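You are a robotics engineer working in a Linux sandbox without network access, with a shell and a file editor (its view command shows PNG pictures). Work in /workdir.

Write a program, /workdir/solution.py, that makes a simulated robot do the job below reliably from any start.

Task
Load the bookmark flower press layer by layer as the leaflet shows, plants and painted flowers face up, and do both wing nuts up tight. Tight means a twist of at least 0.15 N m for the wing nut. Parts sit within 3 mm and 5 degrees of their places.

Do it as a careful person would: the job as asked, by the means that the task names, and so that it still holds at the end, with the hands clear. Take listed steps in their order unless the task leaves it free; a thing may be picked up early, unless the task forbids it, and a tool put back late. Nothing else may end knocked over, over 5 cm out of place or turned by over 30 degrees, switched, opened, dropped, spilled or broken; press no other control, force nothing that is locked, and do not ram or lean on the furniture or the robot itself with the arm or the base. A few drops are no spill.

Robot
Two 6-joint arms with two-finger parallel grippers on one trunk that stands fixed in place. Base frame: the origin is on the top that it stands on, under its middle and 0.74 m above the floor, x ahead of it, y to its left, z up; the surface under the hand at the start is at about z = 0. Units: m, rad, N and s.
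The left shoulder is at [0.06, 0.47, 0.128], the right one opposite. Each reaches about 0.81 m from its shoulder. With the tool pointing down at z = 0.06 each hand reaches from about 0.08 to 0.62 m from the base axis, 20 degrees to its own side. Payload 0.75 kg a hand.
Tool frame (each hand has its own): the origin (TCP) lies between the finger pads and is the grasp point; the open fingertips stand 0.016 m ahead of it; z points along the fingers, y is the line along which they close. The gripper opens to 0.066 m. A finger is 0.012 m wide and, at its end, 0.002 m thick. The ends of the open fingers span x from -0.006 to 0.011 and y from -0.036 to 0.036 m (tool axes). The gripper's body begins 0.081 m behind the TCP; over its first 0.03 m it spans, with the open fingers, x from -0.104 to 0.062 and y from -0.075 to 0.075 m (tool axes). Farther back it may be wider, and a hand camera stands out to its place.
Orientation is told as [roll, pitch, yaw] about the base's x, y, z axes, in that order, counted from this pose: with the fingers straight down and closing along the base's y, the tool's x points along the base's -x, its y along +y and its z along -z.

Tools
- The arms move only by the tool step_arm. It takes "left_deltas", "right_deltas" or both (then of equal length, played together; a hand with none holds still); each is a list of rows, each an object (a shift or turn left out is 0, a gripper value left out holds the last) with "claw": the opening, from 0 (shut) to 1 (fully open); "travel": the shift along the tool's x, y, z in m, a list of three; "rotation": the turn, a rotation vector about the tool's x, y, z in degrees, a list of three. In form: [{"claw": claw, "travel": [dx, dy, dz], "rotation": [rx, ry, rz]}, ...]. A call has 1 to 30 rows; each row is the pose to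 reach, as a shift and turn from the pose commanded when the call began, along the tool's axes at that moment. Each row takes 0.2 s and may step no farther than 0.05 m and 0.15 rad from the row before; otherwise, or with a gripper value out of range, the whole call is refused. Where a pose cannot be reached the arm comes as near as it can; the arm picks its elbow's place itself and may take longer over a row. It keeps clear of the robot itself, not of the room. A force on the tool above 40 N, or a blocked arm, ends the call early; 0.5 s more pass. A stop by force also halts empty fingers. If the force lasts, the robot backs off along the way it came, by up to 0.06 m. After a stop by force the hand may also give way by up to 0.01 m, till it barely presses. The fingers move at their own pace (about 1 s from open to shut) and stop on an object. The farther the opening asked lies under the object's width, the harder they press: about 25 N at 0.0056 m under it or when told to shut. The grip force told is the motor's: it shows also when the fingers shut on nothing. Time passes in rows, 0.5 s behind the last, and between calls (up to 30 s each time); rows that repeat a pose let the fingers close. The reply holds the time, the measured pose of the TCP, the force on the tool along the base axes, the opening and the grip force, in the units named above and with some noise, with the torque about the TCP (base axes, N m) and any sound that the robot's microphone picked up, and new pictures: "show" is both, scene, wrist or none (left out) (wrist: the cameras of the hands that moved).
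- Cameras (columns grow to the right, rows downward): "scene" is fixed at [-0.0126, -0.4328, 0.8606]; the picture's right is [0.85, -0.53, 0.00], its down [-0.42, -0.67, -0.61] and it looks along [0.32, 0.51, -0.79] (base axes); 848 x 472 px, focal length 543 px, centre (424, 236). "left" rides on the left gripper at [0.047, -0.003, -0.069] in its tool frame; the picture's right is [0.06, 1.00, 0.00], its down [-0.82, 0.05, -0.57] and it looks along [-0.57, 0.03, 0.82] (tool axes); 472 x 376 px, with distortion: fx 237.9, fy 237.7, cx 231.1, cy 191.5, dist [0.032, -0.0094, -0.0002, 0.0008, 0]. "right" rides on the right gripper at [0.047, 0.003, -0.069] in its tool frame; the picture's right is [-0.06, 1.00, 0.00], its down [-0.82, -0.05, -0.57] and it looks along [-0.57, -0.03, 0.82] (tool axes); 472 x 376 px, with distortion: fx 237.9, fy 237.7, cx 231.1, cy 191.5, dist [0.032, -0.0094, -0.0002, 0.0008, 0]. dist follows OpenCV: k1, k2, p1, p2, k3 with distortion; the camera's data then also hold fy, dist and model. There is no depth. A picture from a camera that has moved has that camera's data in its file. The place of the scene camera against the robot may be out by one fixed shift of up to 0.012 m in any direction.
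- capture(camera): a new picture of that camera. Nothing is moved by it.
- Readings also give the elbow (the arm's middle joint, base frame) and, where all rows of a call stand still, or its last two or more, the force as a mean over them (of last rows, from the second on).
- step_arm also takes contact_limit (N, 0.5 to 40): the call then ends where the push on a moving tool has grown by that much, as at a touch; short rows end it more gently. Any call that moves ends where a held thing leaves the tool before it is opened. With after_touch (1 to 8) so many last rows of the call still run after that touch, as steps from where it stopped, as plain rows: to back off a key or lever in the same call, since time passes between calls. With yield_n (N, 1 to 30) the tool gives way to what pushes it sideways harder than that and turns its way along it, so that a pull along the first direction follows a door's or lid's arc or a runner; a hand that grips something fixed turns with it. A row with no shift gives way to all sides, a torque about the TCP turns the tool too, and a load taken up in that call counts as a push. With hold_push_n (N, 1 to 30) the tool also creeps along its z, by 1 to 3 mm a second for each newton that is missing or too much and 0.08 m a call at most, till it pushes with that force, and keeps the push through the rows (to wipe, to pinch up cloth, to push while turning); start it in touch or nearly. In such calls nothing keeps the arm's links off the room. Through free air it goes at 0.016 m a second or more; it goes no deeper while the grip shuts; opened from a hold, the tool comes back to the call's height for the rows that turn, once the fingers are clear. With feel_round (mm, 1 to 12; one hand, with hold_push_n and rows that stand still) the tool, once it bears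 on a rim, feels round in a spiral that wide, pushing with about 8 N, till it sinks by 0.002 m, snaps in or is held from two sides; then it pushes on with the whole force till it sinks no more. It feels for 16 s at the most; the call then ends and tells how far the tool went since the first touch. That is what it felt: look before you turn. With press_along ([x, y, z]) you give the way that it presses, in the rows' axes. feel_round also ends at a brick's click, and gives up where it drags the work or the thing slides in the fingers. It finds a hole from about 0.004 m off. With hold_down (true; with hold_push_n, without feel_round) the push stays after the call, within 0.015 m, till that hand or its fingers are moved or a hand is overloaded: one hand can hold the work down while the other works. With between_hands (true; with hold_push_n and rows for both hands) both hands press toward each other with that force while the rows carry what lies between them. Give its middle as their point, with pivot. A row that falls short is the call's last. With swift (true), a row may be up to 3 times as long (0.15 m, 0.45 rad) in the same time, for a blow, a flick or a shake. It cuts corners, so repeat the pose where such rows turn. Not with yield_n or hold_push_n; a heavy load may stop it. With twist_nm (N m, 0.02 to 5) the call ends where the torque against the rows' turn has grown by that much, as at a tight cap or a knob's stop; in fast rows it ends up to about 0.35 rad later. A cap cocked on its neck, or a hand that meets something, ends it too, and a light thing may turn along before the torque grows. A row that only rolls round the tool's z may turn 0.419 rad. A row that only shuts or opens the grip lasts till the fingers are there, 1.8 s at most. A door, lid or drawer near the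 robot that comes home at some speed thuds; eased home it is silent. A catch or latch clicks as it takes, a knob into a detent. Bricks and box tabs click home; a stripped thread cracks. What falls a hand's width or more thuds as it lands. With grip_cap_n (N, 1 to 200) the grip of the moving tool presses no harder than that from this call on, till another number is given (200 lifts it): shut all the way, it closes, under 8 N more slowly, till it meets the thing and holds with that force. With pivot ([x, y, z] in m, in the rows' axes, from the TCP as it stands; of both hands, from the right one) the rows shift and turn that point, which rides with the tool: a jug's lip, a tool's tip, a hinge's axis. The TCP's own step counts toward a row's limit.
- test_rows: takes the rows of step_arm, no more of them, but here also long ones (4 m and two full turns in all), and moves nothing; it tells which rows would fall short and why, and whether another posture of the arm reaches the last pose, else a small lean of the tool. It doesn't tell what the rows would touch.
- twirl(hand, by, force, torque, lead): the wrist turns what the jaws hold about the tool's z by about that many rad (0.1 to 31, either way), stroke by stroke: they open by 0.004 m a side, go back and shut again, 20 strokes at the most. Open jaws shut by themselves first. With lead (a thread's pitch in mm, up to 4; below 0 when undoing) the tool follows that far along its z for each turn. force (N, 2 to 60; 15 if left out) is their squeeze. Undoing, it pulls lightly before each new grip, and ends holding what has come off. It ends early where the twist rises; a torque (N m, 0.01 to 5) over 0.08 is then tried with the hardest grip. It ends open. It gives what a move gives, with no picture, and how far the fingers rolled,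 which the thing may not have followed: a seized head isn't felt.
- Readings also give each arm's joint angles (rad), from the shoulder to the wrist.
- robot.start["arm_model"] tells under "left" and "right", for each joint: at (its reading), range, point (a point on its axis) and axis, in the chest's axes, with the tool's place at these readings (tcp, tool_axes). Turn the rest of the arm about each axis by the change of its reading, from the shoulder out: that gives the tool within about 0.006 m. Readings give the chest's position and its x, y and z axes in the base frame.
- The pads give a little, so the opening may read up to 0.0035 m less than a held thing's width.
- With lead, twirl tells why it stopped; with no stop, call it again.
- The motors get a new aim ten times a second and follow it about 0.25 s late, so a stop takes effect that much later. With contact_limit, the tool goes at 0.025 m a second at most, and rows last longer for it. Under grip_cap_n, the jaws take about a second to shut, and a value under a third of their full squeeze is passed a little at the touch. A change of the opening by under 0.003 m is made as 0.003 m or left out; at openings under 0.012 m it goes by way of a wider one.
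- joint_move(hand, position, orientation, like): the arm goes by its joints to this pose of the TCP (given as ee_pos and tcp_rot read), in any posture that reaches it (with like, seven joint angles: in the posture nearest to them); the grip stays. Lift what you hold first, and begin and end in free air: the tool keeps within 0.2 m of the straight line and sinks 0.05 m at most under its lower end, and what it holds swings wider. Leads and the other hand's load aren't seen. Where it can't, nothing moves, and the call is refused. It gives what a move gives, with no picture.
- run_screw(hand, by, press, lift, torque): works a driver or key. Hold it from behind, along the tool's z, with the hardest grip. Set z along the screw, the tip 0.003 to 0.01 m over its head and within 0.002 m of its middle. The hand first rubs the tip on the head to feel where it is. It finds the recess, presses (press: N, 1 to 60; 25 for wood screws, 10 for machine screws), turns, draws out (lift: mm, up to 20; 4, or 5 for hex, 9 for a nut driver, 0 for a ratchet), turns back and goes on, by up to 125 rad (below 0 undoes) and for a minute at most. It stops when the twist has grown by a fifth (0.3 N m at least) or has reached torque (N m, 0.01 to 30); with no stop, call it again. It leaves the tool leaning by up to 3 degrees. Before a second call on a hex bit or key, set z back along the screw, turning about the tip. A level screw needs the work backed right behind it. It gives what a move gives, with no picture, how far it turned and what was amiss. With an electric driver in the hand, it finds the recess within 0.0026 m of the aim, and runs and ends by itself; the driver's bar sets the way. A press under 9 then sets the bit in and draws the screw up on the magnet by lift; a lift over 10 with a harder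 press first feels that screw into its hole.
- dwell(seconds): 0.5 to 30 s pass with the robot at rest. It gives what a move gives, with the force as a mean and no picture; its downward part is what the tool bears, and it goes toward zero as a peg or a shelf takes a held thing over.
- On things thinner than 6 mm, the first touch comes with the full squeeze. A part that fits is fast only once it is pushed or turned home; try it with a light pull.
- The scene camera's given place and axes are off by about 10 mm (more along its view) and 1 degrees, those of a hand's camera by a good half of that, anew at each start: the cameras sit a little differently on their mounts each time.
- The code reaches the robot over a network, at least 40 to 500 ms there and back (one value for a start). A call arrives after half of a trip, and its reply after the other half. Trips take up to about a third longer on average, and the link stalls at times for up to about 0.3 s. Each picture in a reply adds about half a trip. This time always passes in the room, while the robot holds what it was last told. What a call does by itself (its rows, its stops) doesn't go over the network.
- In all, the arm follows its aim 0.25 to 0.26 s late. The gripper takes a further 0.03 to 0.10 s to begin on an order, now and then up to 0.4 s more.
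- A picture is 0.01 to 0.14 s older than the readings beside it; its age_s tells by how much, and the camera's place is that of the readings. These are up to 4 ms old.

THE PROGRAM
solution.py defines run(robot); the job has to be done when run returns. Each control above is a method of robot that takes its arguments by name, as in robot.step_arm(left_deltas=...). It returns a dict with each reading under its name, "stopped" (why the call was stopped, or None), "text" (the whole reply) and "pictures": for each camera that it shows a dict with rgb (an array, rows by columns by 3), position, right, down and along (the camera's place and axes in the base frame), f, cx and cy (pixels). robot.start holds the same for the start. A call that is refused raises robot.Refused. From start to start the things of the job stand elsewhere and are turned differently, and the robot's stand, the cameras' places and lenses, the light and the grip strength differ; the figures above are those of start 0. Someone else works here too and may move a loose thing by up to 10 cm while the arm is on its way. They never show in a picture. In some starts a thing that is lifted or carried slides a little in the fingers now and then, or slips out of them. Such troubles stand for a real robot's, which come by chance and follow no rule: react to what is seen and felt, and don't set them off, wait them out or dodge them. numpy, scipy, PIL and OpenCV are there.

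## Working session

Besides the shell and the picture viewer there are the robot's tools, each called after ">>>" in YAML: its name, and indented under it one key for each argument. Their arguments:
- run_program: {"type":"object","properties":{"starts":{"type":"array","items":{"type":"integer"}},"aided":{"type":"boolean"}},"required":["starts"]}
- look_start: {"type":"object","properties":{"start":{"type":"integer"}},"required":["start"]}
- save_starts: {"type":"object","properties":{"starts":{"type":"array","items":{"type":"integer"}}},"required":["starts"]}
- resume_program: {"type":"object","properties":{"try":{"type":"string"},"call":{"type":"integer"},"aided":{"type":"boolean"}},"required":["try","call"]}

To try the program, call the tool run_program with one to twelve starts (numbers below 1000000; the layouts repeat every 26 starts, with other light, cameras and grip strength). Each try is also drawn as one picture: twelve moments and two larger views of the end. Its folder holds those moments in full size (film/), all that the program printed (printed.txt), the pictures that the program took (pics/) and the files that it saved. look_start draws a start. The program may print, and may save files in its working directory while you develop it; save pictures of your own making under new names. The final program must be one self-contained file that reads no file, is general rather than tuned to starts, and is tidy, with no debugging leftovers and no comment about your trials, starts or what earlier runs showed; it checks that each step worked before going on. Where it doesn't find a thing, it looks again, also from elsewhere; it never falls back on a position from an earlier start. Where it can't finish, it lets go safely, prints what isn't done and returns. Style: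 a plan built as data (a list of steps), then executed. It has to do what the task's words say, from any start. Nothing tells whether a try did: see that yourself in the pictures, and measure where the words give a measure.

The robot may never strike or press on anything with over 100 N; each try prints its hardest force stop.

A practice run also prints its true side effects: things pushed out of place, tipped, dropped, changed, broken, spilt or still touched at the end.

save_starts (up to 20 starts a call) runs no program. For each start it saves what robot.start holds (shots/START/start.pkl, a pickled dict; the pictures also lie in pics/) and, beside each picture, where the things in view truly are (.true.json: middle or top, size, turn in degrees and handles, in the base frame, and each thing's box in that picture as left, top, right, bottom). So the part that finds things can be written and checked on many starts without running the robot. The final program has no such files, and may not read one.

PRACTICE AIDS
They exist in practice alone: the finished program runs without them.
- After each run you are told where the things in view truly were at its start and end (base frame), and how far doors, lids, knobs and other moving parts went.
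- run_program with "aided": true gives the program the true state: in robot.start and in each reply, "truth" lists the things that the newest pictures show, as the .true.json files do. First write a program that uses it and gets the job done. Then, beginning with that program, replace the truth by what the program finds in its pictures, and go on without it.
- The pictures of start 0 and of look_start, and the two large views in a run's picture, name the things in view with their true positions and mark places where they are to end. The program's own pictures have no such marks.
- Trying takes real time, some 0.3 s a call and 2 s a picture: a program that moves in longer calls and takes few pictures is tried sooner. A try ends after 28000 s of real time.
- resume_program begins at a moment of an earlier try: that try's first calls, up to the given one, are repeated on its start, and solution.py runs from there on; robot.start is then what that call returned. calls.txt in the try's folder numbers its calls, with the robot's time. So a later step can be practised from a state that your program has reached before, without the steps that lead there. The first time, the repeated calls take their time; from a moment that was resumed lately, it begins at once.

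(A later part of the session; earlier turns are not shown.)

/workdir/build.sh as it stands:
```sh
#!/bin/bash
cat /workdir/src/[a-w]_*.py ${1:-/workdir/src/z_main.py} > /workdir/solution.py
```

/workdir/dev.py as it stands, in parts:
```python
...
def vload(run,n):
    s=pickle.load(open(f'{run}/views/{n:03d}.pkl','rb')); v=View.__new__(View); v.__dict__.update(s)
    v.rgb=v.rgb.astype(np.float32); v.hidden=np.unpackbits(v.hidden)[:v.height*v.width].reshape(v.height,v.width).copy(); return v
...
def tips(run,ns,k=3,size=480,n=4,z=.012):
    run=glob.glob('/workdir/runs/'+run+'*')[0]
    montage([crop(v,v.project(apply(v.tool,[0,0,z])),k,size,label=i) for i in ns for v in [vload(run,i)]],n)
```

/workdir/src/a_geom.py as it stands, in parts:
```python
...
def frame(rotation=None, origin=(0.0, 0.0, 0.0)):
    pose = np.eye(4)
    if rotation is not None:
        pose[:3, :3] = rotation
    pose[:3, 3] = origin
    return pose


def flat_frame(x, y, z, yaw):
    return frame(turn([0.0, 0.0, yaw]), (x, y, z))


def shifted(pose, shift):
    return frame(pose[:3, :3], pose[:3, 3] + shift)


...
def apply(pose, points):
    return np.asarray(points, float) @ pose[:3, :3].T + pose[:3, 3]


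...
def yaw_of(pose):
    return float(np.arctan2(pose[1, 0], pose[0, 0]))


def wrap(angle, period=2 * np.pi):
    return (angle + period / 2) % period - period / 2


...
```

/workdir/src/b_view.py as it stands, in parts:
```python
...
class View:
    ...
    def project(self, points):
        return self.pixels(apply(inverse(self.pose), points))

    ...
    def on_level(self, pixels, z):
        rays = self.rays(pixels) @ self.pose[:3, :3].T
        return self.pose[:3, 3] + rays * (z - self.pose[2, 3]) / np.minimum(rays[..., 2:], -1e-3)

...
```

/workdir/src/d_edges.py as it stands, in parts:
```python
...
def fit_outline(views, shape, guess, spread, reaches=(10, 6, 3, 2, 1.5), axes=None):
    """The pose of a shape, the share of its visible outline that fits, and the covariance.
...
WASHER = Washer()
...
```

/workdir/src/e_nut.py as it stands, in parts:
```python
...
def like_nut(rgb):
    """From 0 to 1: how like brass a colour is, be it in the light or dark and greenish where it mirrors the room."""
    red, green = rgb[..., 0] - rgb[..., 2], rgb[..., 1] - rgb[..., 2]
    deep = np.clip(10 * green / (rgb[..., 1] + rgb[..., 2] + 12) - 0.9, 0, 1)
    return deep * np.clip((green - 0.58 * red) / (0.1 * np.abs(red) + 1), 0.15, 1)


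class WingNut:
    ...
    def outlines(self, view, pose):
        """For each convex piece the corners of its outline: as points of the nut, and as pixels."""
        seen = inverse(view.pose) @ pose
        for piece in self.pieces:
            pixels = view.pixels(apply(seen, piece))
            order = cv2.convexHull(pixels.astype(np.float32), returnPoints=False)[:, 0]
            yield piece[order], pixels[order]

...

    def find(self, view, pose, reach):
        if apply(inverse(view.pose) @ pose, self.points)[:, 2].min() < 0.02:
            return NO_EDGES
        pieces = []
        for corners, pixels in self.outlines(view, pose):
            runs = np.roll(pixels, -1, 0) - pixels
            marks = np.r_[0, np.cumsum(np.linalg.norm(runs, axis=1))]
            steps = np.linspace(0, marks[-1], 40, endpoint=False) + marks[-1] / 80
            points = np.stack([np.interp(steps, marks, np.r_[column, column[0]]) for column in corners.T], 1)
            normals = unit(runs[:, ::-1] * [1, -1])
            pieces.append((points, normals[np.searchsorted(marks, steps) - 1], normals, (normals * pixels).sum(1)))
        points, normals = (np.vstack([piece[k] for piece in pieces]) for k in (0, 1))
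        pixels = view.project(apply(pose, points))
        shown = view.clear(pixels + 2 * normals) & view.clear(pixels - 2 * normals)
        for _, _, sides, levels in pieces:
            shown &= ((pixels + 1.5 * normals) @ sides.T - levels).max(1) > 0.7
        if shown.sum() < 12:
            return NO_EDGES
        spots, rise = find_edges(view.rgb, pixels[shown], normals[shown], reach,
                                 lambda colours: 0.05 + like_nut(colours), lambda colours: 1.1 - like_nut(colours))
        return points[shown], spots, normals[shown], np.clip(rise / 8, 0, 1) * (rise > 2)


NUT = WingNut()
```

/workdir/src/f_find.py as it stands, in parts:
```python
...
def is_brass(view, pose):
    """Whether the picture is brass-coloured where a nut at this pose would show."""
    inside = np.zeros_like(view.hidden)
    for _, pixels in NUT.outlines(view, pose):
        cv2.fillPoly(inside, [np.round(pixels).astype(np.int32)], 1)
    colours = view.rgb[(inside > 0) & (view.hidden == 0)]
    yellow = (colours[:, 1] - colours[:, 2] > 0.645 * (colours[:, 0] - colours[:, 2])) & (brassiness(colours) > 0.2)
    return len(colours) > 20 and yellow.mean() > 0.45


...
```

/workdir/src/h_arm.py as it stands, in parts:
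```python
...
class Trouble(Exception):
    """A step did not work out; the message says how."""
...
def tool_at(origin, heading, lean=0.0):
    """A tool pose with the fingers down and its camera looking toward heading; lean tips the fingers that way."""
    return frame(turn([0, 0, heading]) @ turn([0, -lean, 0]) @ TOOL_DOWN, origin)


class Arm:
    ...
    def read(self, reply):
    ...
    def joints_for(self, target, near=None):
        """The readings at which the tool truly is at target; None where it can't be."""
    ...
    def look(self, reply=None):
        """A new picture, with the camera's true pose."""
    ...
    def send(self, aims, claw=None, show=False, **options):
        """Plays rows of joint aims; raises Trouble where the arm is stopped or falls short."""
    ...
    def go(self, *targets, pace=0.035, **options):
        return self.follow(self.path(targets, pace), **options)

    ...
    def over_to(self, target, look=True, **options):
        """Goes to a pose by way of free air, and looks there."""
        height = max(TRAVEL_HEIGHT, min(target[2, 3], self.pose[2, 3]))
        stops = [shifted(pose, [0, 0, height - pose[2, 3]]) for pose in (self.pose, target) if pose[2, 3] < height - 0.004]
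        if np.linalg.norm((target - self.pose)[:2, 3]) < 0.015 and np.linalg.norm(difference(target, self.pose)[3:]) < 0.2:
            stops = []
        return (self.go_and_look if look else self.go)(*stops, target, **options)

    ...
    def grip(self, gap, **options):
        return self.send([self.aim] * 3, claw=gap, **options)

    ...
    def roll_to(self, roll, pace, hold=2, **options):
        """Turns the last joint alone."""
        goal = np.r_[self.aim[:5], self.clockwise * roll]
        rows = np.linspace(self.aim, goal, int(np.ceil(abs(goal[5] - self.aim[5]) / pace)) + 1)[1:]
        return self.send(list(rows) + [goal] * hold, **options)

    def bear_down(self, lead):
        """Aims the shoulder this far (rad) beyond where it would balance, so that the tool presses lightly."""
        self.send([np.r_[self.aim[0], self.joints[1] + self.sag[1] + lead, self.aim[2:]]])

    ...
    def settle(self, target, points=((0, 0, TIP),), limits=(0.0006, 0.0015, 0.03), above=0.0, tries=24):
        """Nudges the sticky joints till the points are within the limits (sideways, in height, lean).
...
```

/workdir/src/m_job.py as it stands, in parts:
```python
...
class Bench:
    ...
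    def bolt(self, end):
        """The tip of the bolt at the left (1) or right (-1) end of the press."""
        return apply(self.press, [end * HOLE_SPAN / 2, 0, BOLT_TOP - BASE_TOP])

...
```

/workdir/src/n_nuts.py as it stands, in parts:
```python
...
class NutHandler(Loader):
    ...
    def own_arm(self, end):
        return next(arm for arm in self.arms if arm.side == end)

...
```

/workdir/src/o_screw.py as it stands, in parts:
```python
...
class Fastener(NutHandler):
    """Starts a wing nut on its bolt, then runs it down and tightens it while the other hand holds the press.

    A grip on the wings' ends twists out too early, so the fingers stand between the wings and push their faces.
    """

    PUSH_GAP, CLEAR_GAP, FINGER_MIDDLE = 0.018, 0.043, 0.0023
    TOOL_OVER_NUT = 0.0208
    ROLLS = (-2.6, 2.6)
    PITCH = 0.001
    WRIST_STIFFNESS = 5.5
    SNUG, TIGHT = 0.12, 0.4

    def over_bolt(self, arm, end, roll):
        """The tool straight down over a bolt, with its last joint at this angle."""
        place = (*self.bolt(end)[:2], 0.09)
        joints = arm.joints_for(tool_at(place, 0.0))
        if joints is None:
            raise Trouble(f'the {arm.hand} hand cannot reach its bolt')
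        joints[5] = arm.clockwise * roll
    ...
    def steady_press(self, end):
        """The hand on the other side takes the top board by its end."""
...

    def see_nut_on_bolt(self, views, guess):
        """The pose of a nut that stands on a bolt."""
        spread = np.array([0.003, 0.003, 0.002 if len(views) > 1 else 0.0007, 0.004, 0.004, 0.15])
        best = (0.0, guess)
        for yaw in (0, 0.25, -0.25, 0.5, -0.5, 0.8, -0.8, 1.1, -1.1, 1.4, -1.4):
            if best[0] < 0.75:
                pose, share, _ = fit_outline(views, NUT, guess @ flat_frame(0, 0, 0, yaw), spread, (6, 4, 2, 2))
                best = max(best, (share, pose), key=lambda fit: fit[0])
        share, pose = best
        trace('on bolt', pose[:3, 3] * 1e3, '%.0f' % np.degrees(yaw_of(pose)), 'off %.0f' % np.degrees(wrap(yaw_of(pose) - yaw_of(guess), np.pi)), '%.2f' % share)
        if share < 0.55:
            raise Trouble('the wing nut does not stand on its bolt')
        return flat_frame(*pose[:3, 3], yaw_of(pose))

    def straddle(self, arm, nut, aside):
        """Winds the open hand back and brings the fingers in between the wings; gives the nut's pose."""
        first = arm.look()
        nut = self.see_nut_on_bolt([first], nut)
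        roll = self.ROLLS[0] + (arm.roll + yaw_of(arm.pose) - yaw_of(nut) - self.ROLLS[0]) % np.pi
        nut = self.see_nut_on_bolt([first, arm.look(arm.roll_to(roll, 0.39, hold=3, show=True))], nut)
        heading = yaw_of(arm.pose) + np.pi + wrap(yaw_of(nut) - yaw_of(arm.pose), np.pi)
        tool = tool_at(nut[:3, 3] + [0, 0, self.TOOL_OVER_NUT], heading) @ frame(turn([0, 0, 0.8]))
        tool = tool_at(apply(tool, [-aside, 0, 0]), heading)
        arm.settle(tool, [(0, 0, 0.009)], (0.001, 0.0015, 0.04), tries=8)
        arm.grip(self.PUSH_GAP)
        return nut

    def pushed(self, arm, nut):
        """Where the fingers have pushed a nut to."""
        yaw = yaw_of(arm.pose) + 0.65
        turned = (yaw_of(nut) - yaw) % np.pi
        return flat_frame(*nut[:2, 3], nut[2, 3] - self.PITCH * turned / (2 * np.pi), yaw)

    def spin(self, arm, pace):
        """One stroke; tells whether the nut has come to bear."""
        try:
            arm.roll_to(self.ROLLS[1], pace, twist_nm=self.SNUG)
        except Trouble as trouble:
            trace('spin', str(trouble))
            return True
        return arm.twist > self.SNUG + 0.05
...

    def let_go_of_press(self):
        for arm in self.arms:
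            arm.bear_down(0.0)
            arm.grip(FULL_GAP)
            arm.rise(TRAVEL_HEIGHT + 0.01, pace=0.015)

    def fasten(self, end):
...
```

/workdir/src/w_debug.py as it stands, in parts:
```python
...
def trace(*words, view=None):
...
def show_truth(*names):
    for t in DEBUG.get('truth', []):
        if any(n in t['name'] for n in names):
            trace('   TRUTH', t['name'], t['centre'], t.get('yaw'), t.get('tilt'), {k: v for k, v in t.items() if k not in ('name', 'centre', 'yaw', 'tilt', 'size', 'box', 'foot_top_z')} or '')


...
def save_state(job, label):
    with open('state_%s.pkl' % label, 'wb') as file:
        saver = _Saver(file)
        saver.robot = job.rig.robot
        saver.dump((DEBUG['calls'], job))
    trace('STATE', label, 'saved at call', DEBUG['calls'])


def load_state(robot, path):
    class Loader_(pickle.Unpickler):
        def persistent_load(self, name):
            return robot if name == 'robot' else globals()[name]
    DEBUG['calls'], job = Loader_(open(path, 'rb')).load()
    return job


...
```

>>> resume_program:
  try: "011_start3"
  call: 258
  aided: true

```text
start 3: the program crashed; ended at 1247 s after 300 calls; force stops 0; side effects: press lid is still touched; picture: runs/017_start3/film.png
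truly, at the start (base frame, m): corrugated card middle [0.275, 0.24, 0.019], turned -90.0 degrees; pansy sheet middle [0.37, -0.27, 0.019], turned -90.0 degrees; pink blotter middle [0.465, 0.24, 0.019], turned -90.0 degrees; corrugated card middle [0.465, -0.27, 0.019], turned -90.0 degrees; fern sheet middle [0.37, 0.24, 0.019], turned -90.0 degrees; pink blotter middle [0.275, -0.27, 0.019], turned -90.0 degrees; painted top board middle [0.47, -0.015, 0.014], turned -90.0 degrees; washer middle [0.26, 0.01, 0.018], turned -90.0 degrees; washer middle [0.26, -0.04, 0.018], turned -90.0 degrees; wing nut middle [0.222, 0.057, 0.013], turned 99.0 degrees; wing nut middle [0.222, -0.113, 0.015], turned -17.0 degrees; press base middle [0.36, -0.015, 0.038], turned -90.0 degrees; blue project board middle [0.375, -0.015, 0.009], turned -90.0 degrees; leaflet middle [0.635, -0.015, 0.133], turned -90.0 degrees
truly, at the end (base frame, m): corrugated card middle [0.368, -0.013, 0.025], turned -91.0 degrees; pansy sheet middle [0.368, -0.013, 0.029], turned -91.0 degrees; pink blotter middle [0.368, -0.013, 0.044], turned -92.0 degrees; corrugated card middle [0.368, -0.013, 0.036], turned -91.0 degrees; fern sheet middle [0.367, -0.013, 0.04], turned -92.0 degrees; pink blotter middle [0.368, -0.013, 0.033], turned -91.0 degrees; painted top board middle [0.369, -0.013, 0.052], turned -92.0 degrees; washer middle [0.37, 0.07, 0.059], turned -137.0 degrees; washer middle [0.365, -0.096, 0.059], turned -30.0 degrees; wing nut middle [0.371, 0.07, 0.068], turned -152.0 degrees; wing nut middle [0.365, -0.096, 0.068], turned -109.0 degrees; press base middle [0.368, -0.013, 0.038], turned -92.0 degrees; blue project board middle [0.375, -0.015, 0.009], turned -90.0 degrees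; leaflet middle [0.635, -0.015, 0.133], turned -90.0 degrees
the right wing nut is tight with 0.41 N m
Traceback (most recent call last):
  File "solution.py", line 2126, in run
    job.fasten(1)
    ~~~~~~~~~~^^^
  File "solution.py", line 2029, in fasten
    nut, twist = self.run_down(grasp.arm, nut)
                 ~~~~~~~~~~~~~^^^^^^^^^^^^^^^^
  File "solution.py", line 2005, in run_down
    nut = self.straddle(arm, nut, self.FINGER_MIDDLE if snug else 0.0)
  File "solution.py", line 1964, in straddle
    nut = self.see_nut_on_bolt([first], nut)
  File "solution.py", line 1958, in see_nut_on_bolt
    raise Trouble('the wing nut does not stand on its bolt')
<run_path>.Trouble: the wing nut does not stand on its bolt
```

```bash
cd /workdir && grep -v '0.222, 0.057' runs/017_start3/trace.txt | grep -v ' look ' | cut -c1-190 | head -150; cat runs/017_start3/printed.txt
```

```text
c259 t0 held [ 0.3 -0.1 -0.3  3.  -5.1 -3. ] 0.99
c260 t552 held [ 0.1  0.1 -0.1 -1.8  0.9 -2.6] 0.97
c260 t552 press [-15.1  -0. ] 0.74 [-15.5   0.2] 89.97 1.00 [0.8 0.3 9.4]
c261 t555 held [  0.1  -0.1  -0.5   1.6 -10.3   0.5] 0.99
c268 t564 settle 7 worst 0.23
c269 t0 held [-0.  -0.  -0.   3.6 -0.8  0.9] 1.00
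c273 t0 held [ -1.4  -0.1   1.4  11.9  16.3 -10.2] 0.99
c273 t0 dipped [ 0.1  0.2 -1.8] [  9.4 -12.7] [-7.8 -8.8  3.6]
c274 t577 held [-0.1  0.1 -0.1 -4.3  6.4 -5.4] 0.96
c274 t577 started [ 1.3  0.8 -3. ] [18.  -5.2] [-0.9 -0.2  4.9]
c277 t0 on bolt [-14.3 -82.1  65.2] 178 off 1 0.98
c278 t586 press [-12.8   1.5] 0.94 [-12.9   1.4] 89.32 0.91 [0.4 0.3 5.2]
c279 t588 settle 1 worst 0.80
c285 t597 settle 5 worst 0.93
c286 t599 gripped 0.0575 off [ -0.3  -0.5  -0.7 -13.    7.   -5.5]
c288 t0 on bolt [-14.4 -81.9  65.4] 178 off 0 0.94
c289 t605 on bolt [-14.4 -82.   65.3] 178 off -0 0.89
c291 t608 settle 2 worst 0.35
c293 t617 stroke roll 2.591 lag [  0.5 -16.9  -5.    1.5  -0.5   8.8] twist 0.03 gap 18.2 [4.6 6.1 2.3]
c295 t620    TRUTH wing nut [0.361, -0.097, 0.073] -57.0 0 
c295 t620    TRUTH press base [0.362, -0.014, 0.038] -91.0 0 
c296 t0 on bolt [-14.1 -81.8  64.8] 123 off -0 0.90
c297 t624 on bolt [-14.1 -82.   64.5] 123 off 0 0.89
c298 t626 settle 1 worst 0.86
c300 t633 stroke roll 2.596 lag [  2.8 -16.5  -4.3   0.2  -1.2   3.9] twist 0.02 gap 17.9 [-1.3 -2.  -2.4]
c302 t636    TRUTH wing nut [0.361, -0.097, 0.073] 124.0 0 
c302 t636    TRUTH press base [0.362, -0.014, 0.038] -91.0 0 
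c303 t0 on bolt [-14. -82.  64.] 125 off 2 0.90
c304 t640 on bolt [-13.9 -82.   64.1] 124 off -0 0.90
c304 t640 settle 0 worst 0.85
c306 t648 stroke roll 2.592 lag [  2.9 -16.6  -4.7  -0.2  -2.1   8.1] twist 0.07 gap 17.9 [2.8 2.1 1. ]
c308 t651    TRUTH wing nut [0.361, -0.097, 0.072] -53.0 0 
c308 t651    TRUTH press base [0.362, -0.014, 0.038] -91.0 0 
c309 t0 on bolt [-14.  -81.8  63.8] 127 off 4 0.92
c310 t655 on bolt [-13.9 -81.9  63.5] 127 off -0 0.89
c313 t659 settle 3 worst 1.00
c315 t667 stroke roll 2.594 lag [ -2.7 -16.7  -6.1   1.5  -4.9   6. ] twist 0.02 gap 17.0 [-0.1  1.2  0.1]
c317 t670    TRUTH wing nut [0.362, -0.097, 0.072] 119.0 0 
c317 t670    TRUTH press base [0.362, -0.014, 0.038] -91.0 0 
c318 t0 on bolt [-13.5 -81.7  63.2] 119 off -4 0.91
c319 t675 on bolt [-13.5 -81.8  62.9] 119 off -0 0.91
c321 t678 settle 2 worst 0.82
c323 t685 stroke roll 2.598 lag [ -0.2 -16.8  -2.1   4.5  -4.1   1.8] twist 0.03 gap 17.9 [-2.4 -3.4 -0.5]
c325 t688    TRUTH wing nut [0.362, -0.097, 0.071] -54.0 0 
c325 t688    TRUTH press base [0.362, -0.014, 0.038] -91.0 0 
c326 t0 on bolt [-13.5 -81.8  62.6] 126 off 3 0.91
c327 t692 on bolt [-13.4 -81.8  62.6] 126 off 0 0.91
c327 t692 settle 0 worst 0.86
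c329 t701 stroke roll 2.594 lag [  1.5 -16.3  -4.7   1.5  -1.4   6.4] twist 0.07 gap 17.9 [0.9 0.5 1.6]
c331 t704    TRUTH wing nut [0.362, -0.097, 0.071] 126.0 0 
c331 t704    TRUTH press base [0.362, -0.014, 0.038] -91.0 0 
c332 t0 on bolt [-13.5 -81.5  62.3] 126 off 3 0.94
c333 t708 on bolt [-13.5 -81.7  62.1] 126 off 0 0.92
c333 t708 settle 0 worst 0.89
c335 t716 stroke roll 2.591 lag [  1.1 -17.   -3.8   1.6  -3.7   9. ] twist 0.06 gap 18.2 [-4.9 -5.1 -1.4]
c337 t719    TRUTH wing nut [0.362, -0.097, 0.07] -51.0 0 
c337 t719    TRUTH press base [0.362, -0.014, 0.038] -91.0 0 
c338 t0 on bolt [-13.4 -81.5  61.8] 129 off 5 0.97
c339 t724 on bolt [-13.4 -81.7  61.5] 129 off -0 0.91
c340 t725 settle 1 worst 0.63
c343 t738 stroke roll 2.595 lag [  0.2 -16.6  -7.7   0.6  -0.4   4.9] twist 0.04 gap 18.2 [0.8 0.5 0.6]
c345 t741    TRUTH wing nut [0.362, -0.096, 0.07] 119.0 0 
c345 t741    TRUTH press base [0.363, -0.013, 0.038] -90.0 0 
c346 t0 on bolt [-12.9 -81.2  61.3] 120 off -3 0.92
c347 t746 on bolt [-12.9 -81.4  60.9] 120 off -0 0.89
c349 t749 settle 2 worst 0.78
c352 t761 stroke roll 2.595 lag [ -2.1 -10.7  -5.9   1.5   3.1   5.1] twist 0.06 gap 18.2 [4.2 5.1 2.7]
c354 t764    TRUTH wing nut [0.362, -0.096, 0.069] -52.0 0 
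c354 t764    TRUTH press base [0.363, -0.013, 0.038] -91.0 0 
c355 t0 on bolt [-13.3 -81.5  60.4] 129 off 5 0.93
c356 t768 on bolt [-13.2 -81.4  60.6] 129 off -0 0.91
c358 t771 settle 2 worst 0.78
c361 t786 stroke roll 2.590 lag [  3.3 -27.7  -6.8   2.8  -6.6  10.3] twist 0.11 gap 18.4 [6.6 6.4 0.1]
c363 t790    TRUTH wing nut [0.365, -0.095, 0.069] 133.0 0 
c363 t790    TRUTH press base [0.364, -0.012, 0.038] -90.0 0 
c364 t0 on bolt [-10.7 -80.5  60.3] 133 off 10 0.97
c365 t794 on bolt [-10.8 -80.6  60. ] 133 off -0 0.89
c368 t798 settle 3 worst 0.70
c371 t814 stroke roll 2.590 lag [  6.8 -13.   -6.5   4.1 -10.9  10.3] twist 0.10 gap 17.5 [-3.2 -5.8  1.2]
c373 t817    TRUTH wing nut [0.365, -0.095, 0.068] -53.0 0 
c373 t817    TRUTH press base [0.365, -0.012, 0.038] -90.0 0 
c374 t0 on bolt [-10.2 -79.9  59.7] 127 off 4 0.92
c375 t821 on bolt [-10.2 -80.   59.5] 127 off -0 0.91
c378 t826 settle 3 worst 0.82
c380 t834 NOTE step_arm stopped in row 20 (right hand): the torque grew by the amount asked; the commanded pose is now the measured one ['stopped in row 20 (right hand): the torque grew by t
c380 t834 spin the right arm stopped: stopped in row 20 (right hand): the torque grew by the amount asked; the commanded pose is now the measured one
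c380 t834 stroke roll 0.527 lag [0. 0. 0. 0. 0. 0.] twist 0.01 gap 19.1 [-4.2 -3.8 -1.1]
c382 t838    TRUTH wing nut [0.364, -0.095, 0.068] -108.0 0 
c382 t838    TRUTH press base [0.365, -0.012, 0.038] -90.0 0 
c383 t0 on bolt [-10.8 -80.1  59.5] -108 off 10 0.94
c384 t840 on bolt [-10.7 -80.1  59.3] -108 off 0 0.83
c389 t847 settle 5 worst 0.87
c391 t852 NOTE step_arm stopped in row 10 (right hand): the torque grew by the amount asked; the commanded pose is now the measured one ['stopped in row 10 (right hand): the torque grew by t
c391 t852 spin the right arm stopped: stopped in row 10 (right hand): the torque grew by the amount asked; the commanded pose is now the measured one
c391 t852 stroke roll 0.489 lag [0. 0. 0. 0. 0. 0.] twist 0.11 gap 19.3 [-3.6 -5.4 -0.5]
c392 t854 wrench roll 0.531 lag [-2.1  0.3 -0.1  1.3 -3.8 38.4] twist 0.45 gap 20.0 [-4.6 -7.2 -1. ]
c393 t856 wrench roll 0.556 lag [-3.4  0.1  0.3  3.8 -2.7 55. ] twist 0.59 gap 20.7 [ 0.7 -0.9  1.9]
c394 t858 wrench roll 0.572 lag [-3.2 -1.   2.   2.5 -2.4 63.6] twist 0.61 gap 21.4 [4.5 5.9 4.7]
c395 t860 wrench roll 0.577 lag [-3.6 -0.7  1.5  3.1 -1.3 75.4] twist 0.72 gap 21.4 [6.4 7.2 5.7]
c397 t863    TRUTH wing nut [0.363, -0.095, 0.068] -109.0 0 
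c397 t863    TRUTH press base [0.365, -0.012, 0.038] -91.0 0 
c398 t0 on bolt [-12.  -79.7  59.5] -109 off 12 0.88
c405 t0 press [-9.3  2.8] 1.00 [-9.3  2.8] 89.13 0.00 [ 1.2  1.2 12. ]
c405 t0 STATE one saved at call 405
c407 t881 noted [('wing nut', [-161.0, 71.0, 17.0])]
c408 t885 noted [('wing nut', [-161.0, 71.0, 18.0])]
c408 t885 nut [-160.7   70.7   17.3] axis [ 0.87   0.14  -0.472] wings [ 0.2 -1.   0. ] 0.82
c409 t892 take nut left lean 14.999999999999998 moved [ 0.   0.1  0.   0.2  4.4 -1.6] grip [ 5.9 -0.  13.5] 0.0
c410 t893 settle 1 worst 0.55
c417 t903 settle 6 worst 0.92
c418 t906 gripped 0.0324 off [ -1.1   0.6  -0.5   4.7 -40.8   6.7]
c419 t908 held [ 0.2  0.6 -0.5 -1.4 12.1 -8.8] 0.98
c419 t908 set down (-0.135, 0.1) [ 60.   46.  136.2 -90. ] 0.10449027213166194
c420 t913 held [ 0.4 -0.  -0.8 -3.3 -9.8 -2.5] 0.92
c422 t918 settle 1 worst 0.34
c425 t923 noted [('wing nut', [-141.0, 94.0, 15.0])]
c426 t930 noted [('wing nut', [-140.0, 94.0, 14.0])]
c427 t934 noted [('wing nut', [-141.0, 94.0, 14.0])]
c427 t934 nut [-140.8   94.7   15.1] axis [0.494 0.87  0.003] wings [ 0.834 -0.475  0.28 ] 0.95
c428 t940 take nut left lean 46.0 moved [ 0.2  0.5 -0.1  7.6 17.   2.4] grip [ 4.3  0.  12.2] 0.35940232638007863
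c429 t942 settle 1 worst 0.37
c432 t947 settle 2 worst 0.95
c433 t949 gripped 0.032 off [-0.2 -1.1 -0.9  8.9 -9.9  2.2]
c434 t951 held [  0.5   0.4  -0.1 -10.7  -1.4  10.7] 0.97
c434 t951 set down (-0.135, 0.1) [240.  -38.  -44.7   0. ] 0.4653823069488749
c435 t958 held [-1.3  0.   2.2 -0.5 -8.2  0.5] 0.96
c437 t962 settle 1 worst 0.68
c440 t968 noted [('wing nut', [-134.0, 99.0, 16.0])]
c441 t973 noted [('wing nut', [-134.0, 99.0, 8.0])]
c442 t977 noted [('wing nut', [-131.0, 94.0, -2.0])]
c442 t977 nut [-134.1   99.1    7.7] axis [0. 0. 1.] wings [ 0.712 -0.703  0.006] 0.85
c443 t982 take nut left lean 0.0 moved [-0.   0.1  0.  10.8 -3.5  2.8] grip [ 0. -0.  9.] 0.0
c444 t984 settle 1 worst 0.91
c449 t991 settle 4 worst 0.79
c450 t994 gripped 0.0322 off [ 1.2  0.1 -0.1  0.5  0.  -4.3]
c451 t996 held [ 0.3  0.7 -0.5  4.1  2.3  2.1] 0.96
c453 t1006 held [ 0.2  0.  -0.3 -3.   1.4 -3.6] 0.90
c453 t1006 press [-10.    3.3] 1.00 [-10.4   2.9] 89.49 1.00 [0.8 0.4 9.3]
c454 t1008 held [-0.2  0.1  0.3 -2.  -0.6  1.6] 0.96
c455 t1010 settle 1 worst 0.76
c456 t0 held [-0.1 -0.   0.2 -1.   0.1 -1. ] 0.97
c458 t0 held [ 0.7 -0.  -0.9  3.2 24.7 -0.6] 0.96
c458 t0 dipped [-0.  -0.1 -1.4] [ 8.2 -1.7] [-7.7 10.3  1. ]
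c459 t1019 held [ 0.1  0.  -0.2  5.3 10.8 -5.6] 0.99
c459 t1019 started [ 0.3  0.3 -2.4] [-8.3 -9.3] [-5.3  7.8  1.5]
c462 t0 on bolt [-9.5 86.2 65.4] -109 off 0 0.98
c463 t1028 press [-9.8  3.2] 0.93 [-10.1   3.4] 89.50 0.81 [ 0.9  1.1 10.2]
c464 t1029 settle 1 worst 0.88
c469 t1037 settle 4 worst 0.85
c470 t1038 gripped 0.0575 off [-0.9 -0.7 -0.7 33.3 -0.8 -4.5]
the right wing nut is tight with 0.41 N m
Traceback (most recent call last):
  File "solution.py", line 2126, in run
    job.fasten(1)
    ~~~~~~~~~~^^^
  File "solution.py", line 2029, in fasten
    nut, twist = self.run_down(grasp.arm, nut)
                 ~~~~~~~~~~~~~^^^^^^^^^^^^^^^^
  File "solution.py", line 2005, in run_down
    nut = self.straddle(arm, nut, self.FINGER_MIDDLE if snug else 0.0)
  File "solution.py", line 1964, in straddle
    nut = self.see_nut_on_bolt([first], nut)
  File "solution.py", line 1958, in see_nut_on_bolt
    raise Trouble('the wing nut does not stand on its bolt')
<run_path>.Trouble: the wing nut does not stand on its bolt
```

```bash
cd /workdir && tail -32 runs/017_start3/trace.txt | cut -c1-190; ls runs/017_start3/views | tail -1; python - <<'E'
from dev import *
n=len(os.listdir('runs/017_start3/views'))
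tips('017',range(n-7,n+1))
E
```

```text
c532 t1174    TRUTH wing nut [0.368, 0.071, 0.07] 17.0 0 
c532 t1174    TRUTH wing nut [0.364, -0.095, 0.068] -109.0 0 
c532 t1174    TRUTH press base [0.366, -0.012, 0.038] -91.0 0 
c533 t0 v76 look left n 1069 surprise [ 0.2 -0.3 -0.2  1.5  0.9 -0.8] odd 2 tool [-7.7 85.6 82.5]
c533 t0 on bolt [-7.5 85.9 61.5] 17 off -1 0.81
c534 t1178 v77 look left n 1054 surprise [-0.1 -0.2  0.2  0.6  0.9 -0.1] odd 1 tool [-9.2 84.4 82.3]
c534 t1178 on bolt [-7.7 86.  61. ] 17 off 0 0.84
c535 t1180 settle 1 worst 0.39
c538 t1193 stroke roll 2.591 lag [ 4.  -6.3  0.5  1.3 -6.2 -8.8] twist 0.07 gap 17.9 [-3.6  2.9  0.3]
c540 t1196    TRUTH wing nut [0.368, 0.071, 0.069] -155.0 0 
c540 t1196    TRUTH wing nut [0.364, -0.095, 0.068] -109.0 0 
c540 t1196    TRUTH press base [0.366, -0.012, 0.038] -91.0 0 
c541 t0 v78 look left n 1067 surprise [ 0.3  0.2  0.  -1.4 -1.2  0.9] odd 1 tool [-6.9 86.9 83.1]
c541 t0 on bolt [-7.2 85.7 60.7] 24 off 6 0.84
c542 t1200 v79 look left n 1149 surprise [-0.  -0.   0.2 -0.7  1.3 -0.2] odd 1 tool [-6.6 86.8 83. ]
c542 t1200 on bolt [-7.2 85.7 60.5] 25 off 1 0.89
c544 t1203 settle 2 worst 0.30
c547 t1218 stroke roll 2.591 lag [ 2.4 -7.1  3.   4.4 -4.4 -9.3] twist 0.01 gap 17.3 [ 2.4 -4.1  2.2]
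c549 t1221    TRUTH wing nut [0.369, 0.071, 0.069] 22.0 0 
c549 t1221    TRUTH wing nut [0.364, -0.095, 0.068] -109.0 0 
c549 t1221    TRUTH press base [0.366, -0.012, 0.038] -91.0 0 
c550 t0 v80 look left n 1066 surprise [-0.122  0.142  0.027 -0.36  -0.345  0.054] odd 0 tool [-7.2 86.9 80.4]
c550 t0 on bolt [-6.8 85.6 60.4] 21 off 3 0.78
c551 t1225 v81 look left n 1071 surprise [-0.2 -0.2 -0.2  1.6 -0.9 -0.1] odd 1 tool [-6.9 87.  80.3]
c551 t1225 on bolt [-6.9 85.7 60.2] 22 off 0 0.85
c552 t1227 settle 1 worst 0.33
c555 t1243 stroke roll 2.586 lag [ 11.3  -7.8  -0.7   3.6  -4.2 -14.3] twist 0.05 gap 18.4 [-2.2  4.3 -0.5]
c557 t1246    TRUTH wing nut [0.371, 0.07, 0.068] -152.0 0 
c557 t1246    TRUTH wing nut [0.365, -0.096, 0.068] -109.0 0 
c557 t1246    TRUTH press base [0.368, -0.013, 0.038] -92.0 0 
c558 t0 v82 look left n 1085 surprise [ 0.2 -0.   0.  -0.4  0.3 -1.3] odd 1 tool [-6.9 84.6 82.1]
c558 t0 on bolt [-6.9 85.2 60.1] 35 off 16 0.37
082.pkl
```

View /workdir/tmp/a.png

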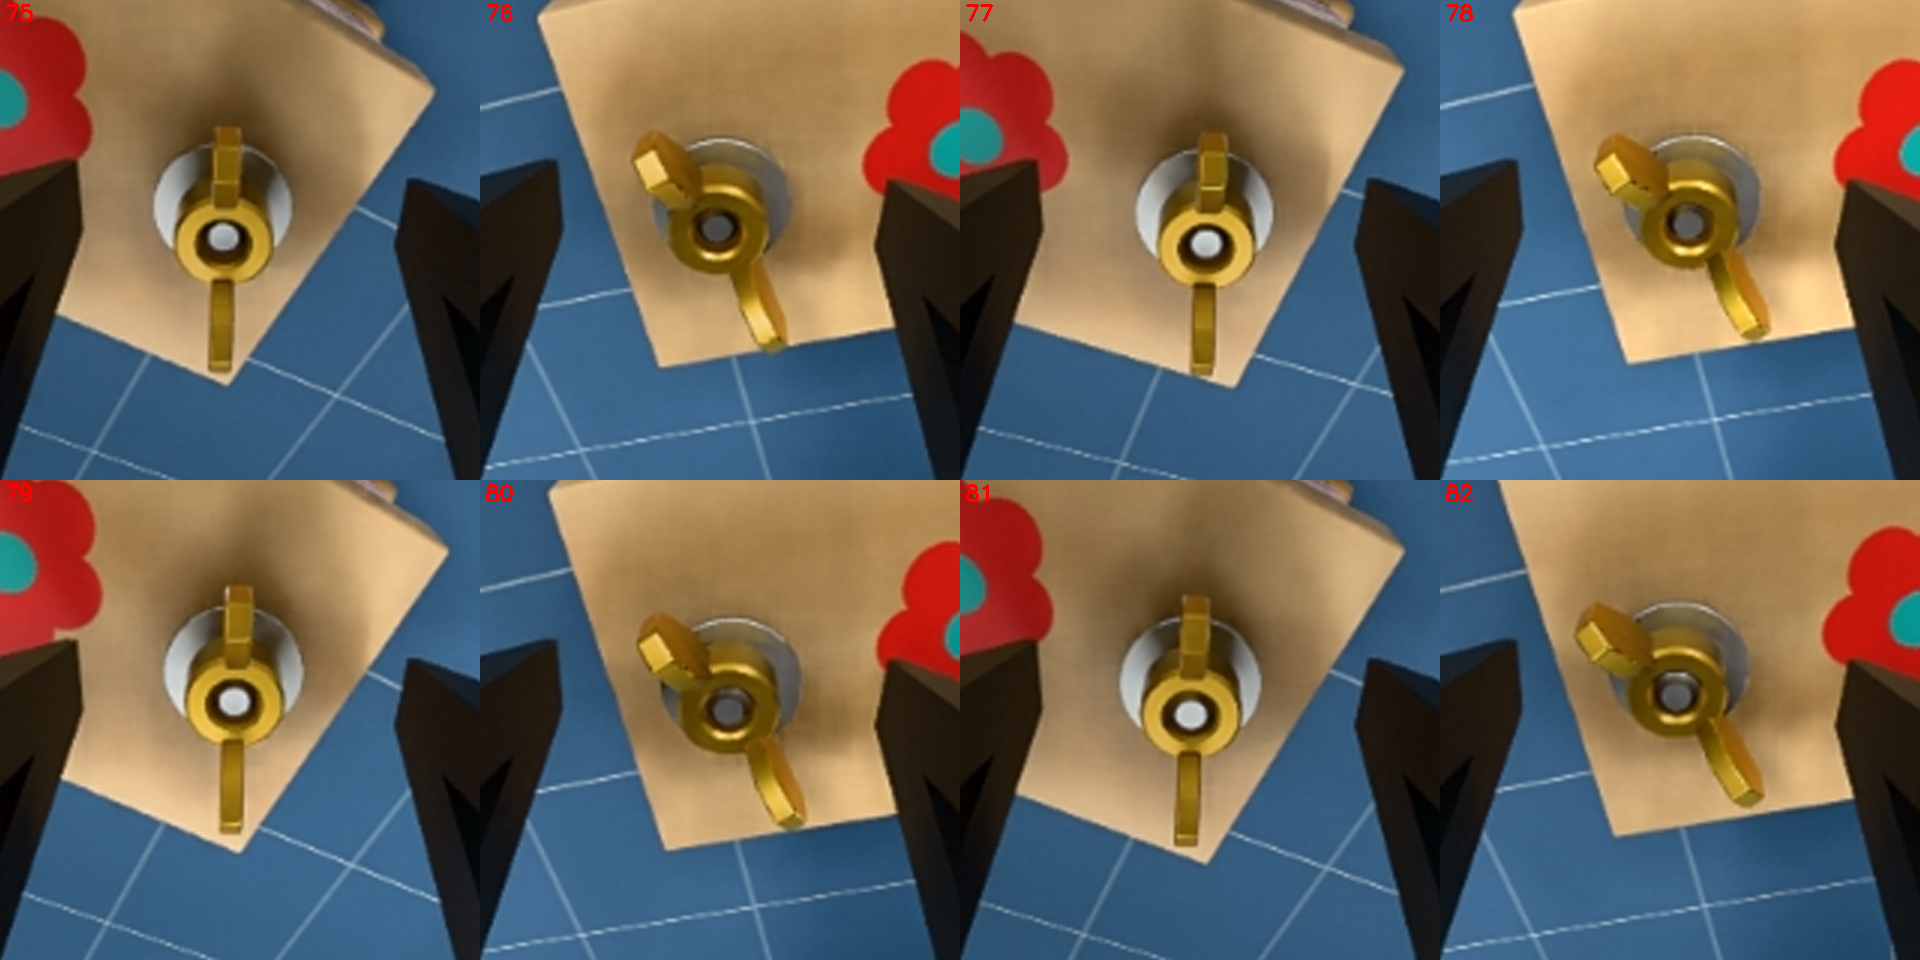

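View /workdir/runs/017_start3/film.png

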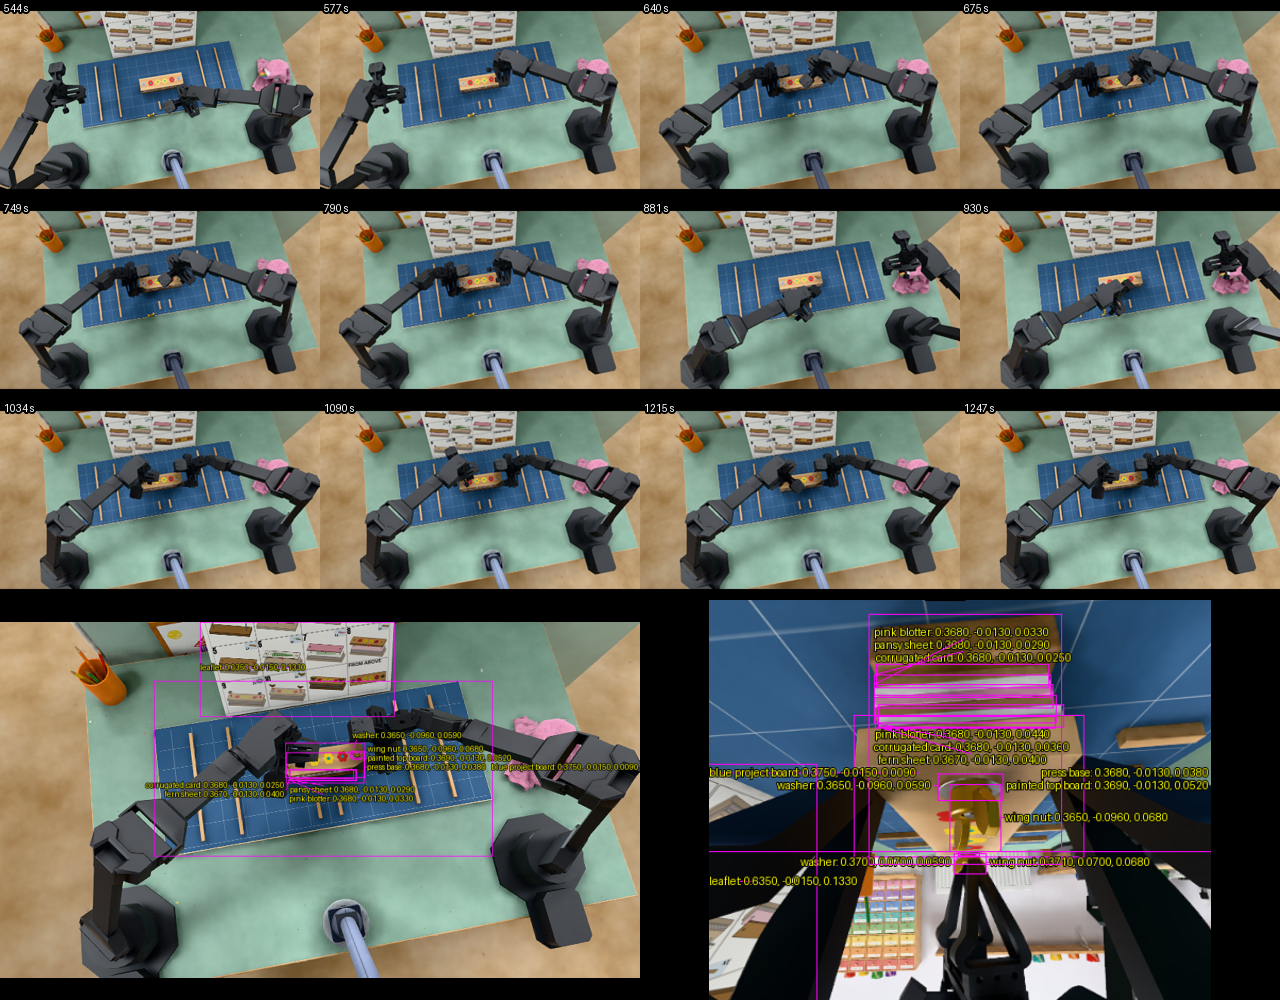

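```bash
cd /workdir && python - <<'E'
p='src/h_arm.py'; s=open(p).read()
s=s.replace('''    def bear_down(self, lead):''','''    def swivel(self, angle, about, pace, **options):
        """Turns the tool clockwise round an axis that lies this far along its x."""
        axis, aims = self.pose @ frame(None, (about, 0, 0)), []
        for step in np.linspace(0, angle, int(np.ceil(abs(angle) / pace)) + 1)[1:]:
            near = self.joints + np.r_[np.zeros(5), self.clockwise * step]
            joints = self.joints_for(axis @ flat_frame(0, 0, 0, step) @ frame(None, (-about, 0, 0)), near)
            aims.append(self.aim + (near if joints is None else joints) - self.joints)
        return self.send(aims + aims[-1:], **options)

    def bear_down(self, lead):''')
open(p,'w').write(s)
p='src/e_nut.py'; s=open(p).read()
s=s.replace('''    def find(self, view, pose, reach):
        if apply''','''    def mask(self, view, pose):
        inside = np.zeros_like(view.hidden)
        for _, pixels in self.outlines(view, pose):
            cv2.fillPoly(inside, [np.round(np.clip(pixels, -3000, 3000)).astype(np.int32)], 1)
        return inside

    def slide(self, view, poses, reach):
        """The pose, slid level by up to reach pixels, in which the nut best covers what looks like brass."""
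        brass = np.float32(like_nut(cv2.GaussianBlur(view.rgb, (0, 0), 1.0)) * (view.hidden == 0))
        brass = np.pad(brass, reach)
        best = (-np.inf, poses[0])
        for pose in poses:
            inside = self.mask(view, pose)
            around = cv2.dilate(inside, np.ones((11, 11), np.uint8))
            if inside.sum() > 20:
                x, y, width, height = cv2.boundingRect(around)
                pattern = np.float32(inside / inside.sum() - (around - inside) / (around - inside).sum())
                scores = cv2.matchTemplate(brass[y:y + height + 2 * reach, x:x + width + 2 * reach],
                                           pattern[y:y + height, x:x + width], cv2.TM_CCORR)
                shift = np.array(np.unravel_index(scores.argmax(), scores.shape))[::-1] - reach
                middle = apply(pose, self.MIDDLE)
                if scores.max() > best[0]:
                    best = scores.max(), shifted(pose, view.on_level(view.project(middle) + shift, middle[2]) - middle)
        return best[1]

    def find(self, view, pose, reach):
        if apply''')
open(p,'w').write(s)
p='src/f_find.py'; s=open(p).read()
s=s.replace('''    inside = np.zeros_like(view.hidden)
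    for _, pixels in NUT.outlines(view, pose):
        cv2.fillPoly(inside, [np.round(pixels).astype(np.int32)], 1)
    colours = view.rgb[(inside > 0) & (view.hidden == 0)]''','''    colours = view.rgb[(NUT.mask(view, pose) > 0) & (view.hidden == 0)]''')
open(p,'w').write(s)
p='src/o_screw.py'; s=open(p).read()
a=s.index('    def see_nut_on_bolt'); b=s.index('    def let_go_of_press')
s=s[:a]+'''    def see_nut_on_bolt(self, views, guess):
        """The pose of a nut that stands on a bolt."""
        spread = np.array([0.002, 0.002, 0.002 if len(views) > 1 else 0.0007, 0.004, 0.004, 0.15])
        turned = [guess @ flat_frame(0, 0, 0, yaw) for yaw in np.arange(0, np.pi, 0.1)]
        fits = [fit_outline(views, NUT, first, spread, (4, 3, 2, 2))[:2]
                for first in (guess, NUT.slide(views[-1], turned, 25))]
        pose, share = max(fits, key=lambda fit: fit[1])
        trace('on bolt', pose[:3, 3] * 1e3, '%.0f' % np.degrees(yaw_of(pose)), 'off %.0f' % np.degrees(wrap(yaw_of(pose) - yaw_of(guess), np.pi)), '%.2f %.2f' % (fits[0][1], fits[1][1]))
        if share < 0.5:
            raise Trouble('the wing nut does not stand on its bolt')
        return flat_frame(*pose[:3, 3], yaw_of(pose))

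    def straddle(self, arm, nut):
        """Winds the open hand back and brings the fingers in between the wings; gives the nut's pose."""
        first = arm.look()
        nut = self.see_nut_on_bolt([first], nut)
        roll = self.ROLLS[0] + (arm.roll + yaw_of(arm.pose) - yaw_of(nut) - self.ROLLS[0]) % np.pi
        nut = self.see_nut_on_bolt([first, arm.look(arm.roll_to(roll, 0.39, hold=3, show=True))], nut)
        heading = yaw_of(arm.pose) + np.pi + wrap(yaw_of(nut) - yaw_of(arm.pose), np.pi)
        tool = tool_at(nut[:3, 3] + [0, 0, self.TOOL_OVER_NUT], heading) @ frame(None, (-self.FINGER_MIDDLE, 0, 0))
        arm.settle(tool, [(0, 0, 0.009)], (0.001, 0.0015, 0.04), tries=10)
        arm.grip(self.PUSH_GAP)
        return nut

    def pushed(self, arm, nut):
        """Where the fingers have pushed a nut to."""
        yaw = yaw_of(arm.pose) + self.PUSH_ANGLE
        turned = (yaw_of(nut) - yaw) % np.pi
        return flat_frame(*nut[:2, 3], nut[2, 3] - self.PITCH * turned / (2 * np.pi), yaw)

    def spin(self, arm, pace):
        """One stroke; tells whether the nut has come to bear."""
        try:
            arm.swivel(self.ROLLS[1] - arm.roll, self.FINGER_MIDDLE, pace, twist_nm=self.SNUG)
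        except Trouble as trouble:
            trace('spin', str(trouble))
            return True
        return arm.twist > self.SNUG + 0.05

    def wrench(self, arm):
        """Turns on in small steps till the twist is reached; gives the twist that the nut has borne twice."""
        twists = [0.0, 0.0]
        while min(twists[-2:]) < self.TIGHT and len(twists) < 20 and arm.roll < 2.9:
            arm.swivel(0.03 if twists[-1] < self.TIGHT else 0.002, self.FINGER_MIDDLE, 0.015)
            twists.append(arm.twist)
            trace('wrench', 'roll %.3f' % arm.roll, 'lag', (arm.aim - arm.joints) * 1e3, 'twist %.2f' % arm.twist, 'gap %.1f' % (arm.gap * 1e3), arm.force)
        return min(twists[-2:])

    def run_down(self, arm, nut):
        """Turns a started nut till it is tight; gives its pose and the twist."""
        seat = self.stack_top + WASHER.height
        for _ in range(30):
            nut = self.straddle(arm, nut)
            bears = self.spin(arm, 0.135 if nut[2, 3] > seat + 0.0012 else 0.06)
            trace('stroke', 'roll %.3f' % arm.roll, 'lag', (arm.aim - arm.joints) * 1e3, 'twist %.2f' % arm.twist, 'gap %.1f' % (arm.gap * 1e3), arm.force)
            twist = self.wrench(arm) if bears else 0.0
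            nut = self.pushed(arm, nut)
            arm.roll_to(arm.roll - 0.05, 0.1, hold=0)
            arm.grip(self.CLEAR_GAP)
            show_truth('nut', 'base')
            if twist >= self.TIGHT:
                return self.see_nut_on_bolt([arm.look()], nut), twist
        raise Trouble('the wing nut does not come tight')

'''+s[b:]
s=s.replace("PUSH_GAP, CLEAR_GAP, FINGER_MIDDLE = 0.018, 0.043, 0.0023","PUSH_GAP, CLEAR_GAP, FINGER_MIDDLE, PUSH_ANGLE = 0.018, 0.043, 0.002, 0.75")
s=s.replace("    WRIST_STIFFNESS = 5.5\n","").replace("SNUG, TIGHT = 0.12, 0.4","SNUG, TIGHT = 0.12, 0.42")
open(p,'w').write(s)
E
cat > exp/e13.py <<'E'

def run(robot):
    job=load_state(robot,'/workdir/runs/017_start3/state_one.pkl')
    job.fasten(1)
    save_state(job,'two')
    arm=job.own_arm(-1)
    nut=job.press@job.nuts[-1]
    t=job.over_bolt(arm,-1,0.0)
    arm.over_to(shifted(t,[0,0,.02]),claw=.043)
    nut=job.see_nut_on_bolt([arm.look()],nut)
    arm.go(shifted(t,np.r_[nut[:2,3],.083]-t[:3,3]),pace=.006)
    job.steady_press(-1)
    nut,tw=job.run_down(arm,nut)
    trace('again',tw)
    job.TIGHT=1.3
    nut=job.straddle(arm,nut); job.spin(arm,.06); job.wrench(arm); job.wrench(arm); arm.look(); show_truth('nut','base')
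E
./build.sh exp/e13.py && python - <<'E'
from dev import *
import time
v=vload('runs/017_start3',82)
t=time.time()
f=Fastener.__new__(Fastener)
print(f.see_nut_on_bolt([v],flat_frame(-.0069,.0857,.0597,np.radians(19))),time.time()-t)
E
```

```text
[[ 0.8833 -0.4688  0.     -0.0048]
 [ 0.4688  0.8833  0.      0.0846]
 [ 0.      0.      1.      0.0598]
 [ 0.      0.      0.      1.    ]] 0.08596944808959961
```

>>> resume_program:
  try: "017_start3"
  call: 405
  aided: true

```text
start 3: the program crashed; ended at 1399 s after 203 calls; force stops 1, the hardest at 43 N; side effects: press lid is still touched; picture: runs/018_start3/film.png
truly, at the start (base frame, m): corrugated card middle [0.275, 0.24, 0.019], turned -90.0 degrees; pansy sheet middle [0.37, -0.27, 0.019], turned -90.0 degrees; pink blotter middle [0.465, 0.24, 0.019], turned -90.0 degrees; corrugated card middle [0.465, -0.27, 0.019], turned -90.0 degrees; fern sheet middle [0.37, 0.24, 0.019], turned -90.0 degrees; pink blotter middle [0.275, -0.27, 0.019], turned -90.0 degrees; painted top board middle [0.47, -0.015, 0.014], turned -90.0 degrees; washer middle [0.26, 0.01, 0.018], turned -90.0 degrees; washer middle [0.26, -0.04, 0.018], turned -90.0 degrees; wing nut middle [0.222, 0.057, 0.013], turned 99.0 degrees; wing nut middle [0.222, -0.113, 0.015], turned -17.0 degrees; press base middle [0.36, -0.015, 0.038], turned -90.0 degrees; blue project board middle [0.375, -0.015, 0.009], turned -90.0 degrees; leaflet middle [0.635, -0.015, 0.133], turned -90.0 degrees
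truly, at the end (base frame, m): corrugated card middle [0.371, -0.014, 0.025], turned -93.0 degrees; pansy sheet middle [0.371, -0.014, 0.029], turned -93.0 degrees; corrugated card middle [0.371, -0.014, 0.036], turned -93.0 degrees; fern sheet middle [0.37, -0.014, 0.04], turned -94.0 degrees; pink blotter middle [0.371, -0.014, 0.032], turned -93.0 degrees; painted top board middle [0.372, -0.014, 0.052], turned -93.0 degrees; washer middle [0.376, 0.069, 0.058], turned -136.0 degrees; washer middle [0.366, -0.097, 0.058], turned -33.0 degrees; wing nut middle [0.376, 0.069, 0.068], turned 123.0 degrees; wing nut middle [0.366, -0.097, 0.068], turned -110.0 degrees; press base middle [0.371, -0.014, 0.038], turned -93.0 degrees; blue project board middle [0.375, -0.015, 0.008], turned -90.0 degrees; leaflet middle [0.635, -0.015, 0.133], turned -90.0 degrees
the left wing nut is tight with 0.52 N m
Traceback (most recent call last):
  File "solution.py", line 2145, in run
    job.steady_press(-1)
    ~~~~~~~~~~~~~~~~^^^^
  File "solution.py", line 1973, in steady_press
    self.close_on(Grasp(arm, moved @ tool, moved @ top, 2 * BOARD.half[1], FULL_GAP), 25)
    ~~~~~~~~~~~~~^^^^^^^^^^^^^^^^^^^^^^^^^^^^^^^^^^^^^^^^^^^^^^^^^^^^^^^^^^^^^^^^^^^^^^^^
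  File "solution.py", line 1623, in close_on
    arm.grip(0.0, grip_cap_n=force)
    ~~~~~~~~^^^^^^^^^^^^^^^^^^^^^^^
  File "solution.py", line 1270, in grip
    return self.send([self.aim] * 3, claw=gap, **options)
           ~~~~~~~~~^^^^^^^^^^^^^^^^^^^^^^^^^^^^^^^^^^^^^
  File "solution.py", line 1211, in send
    raise Trouble(f"the {self.hand} arm stopped: {reply['stopped'] or reply[short[0]]}")
<run_path>.Trouble: the left arm stopped: stopped in row 1 (left hand): the force on the tool passed its limit at 43 N (the readings are from after the stop); the commanded pose is now the measured one
```

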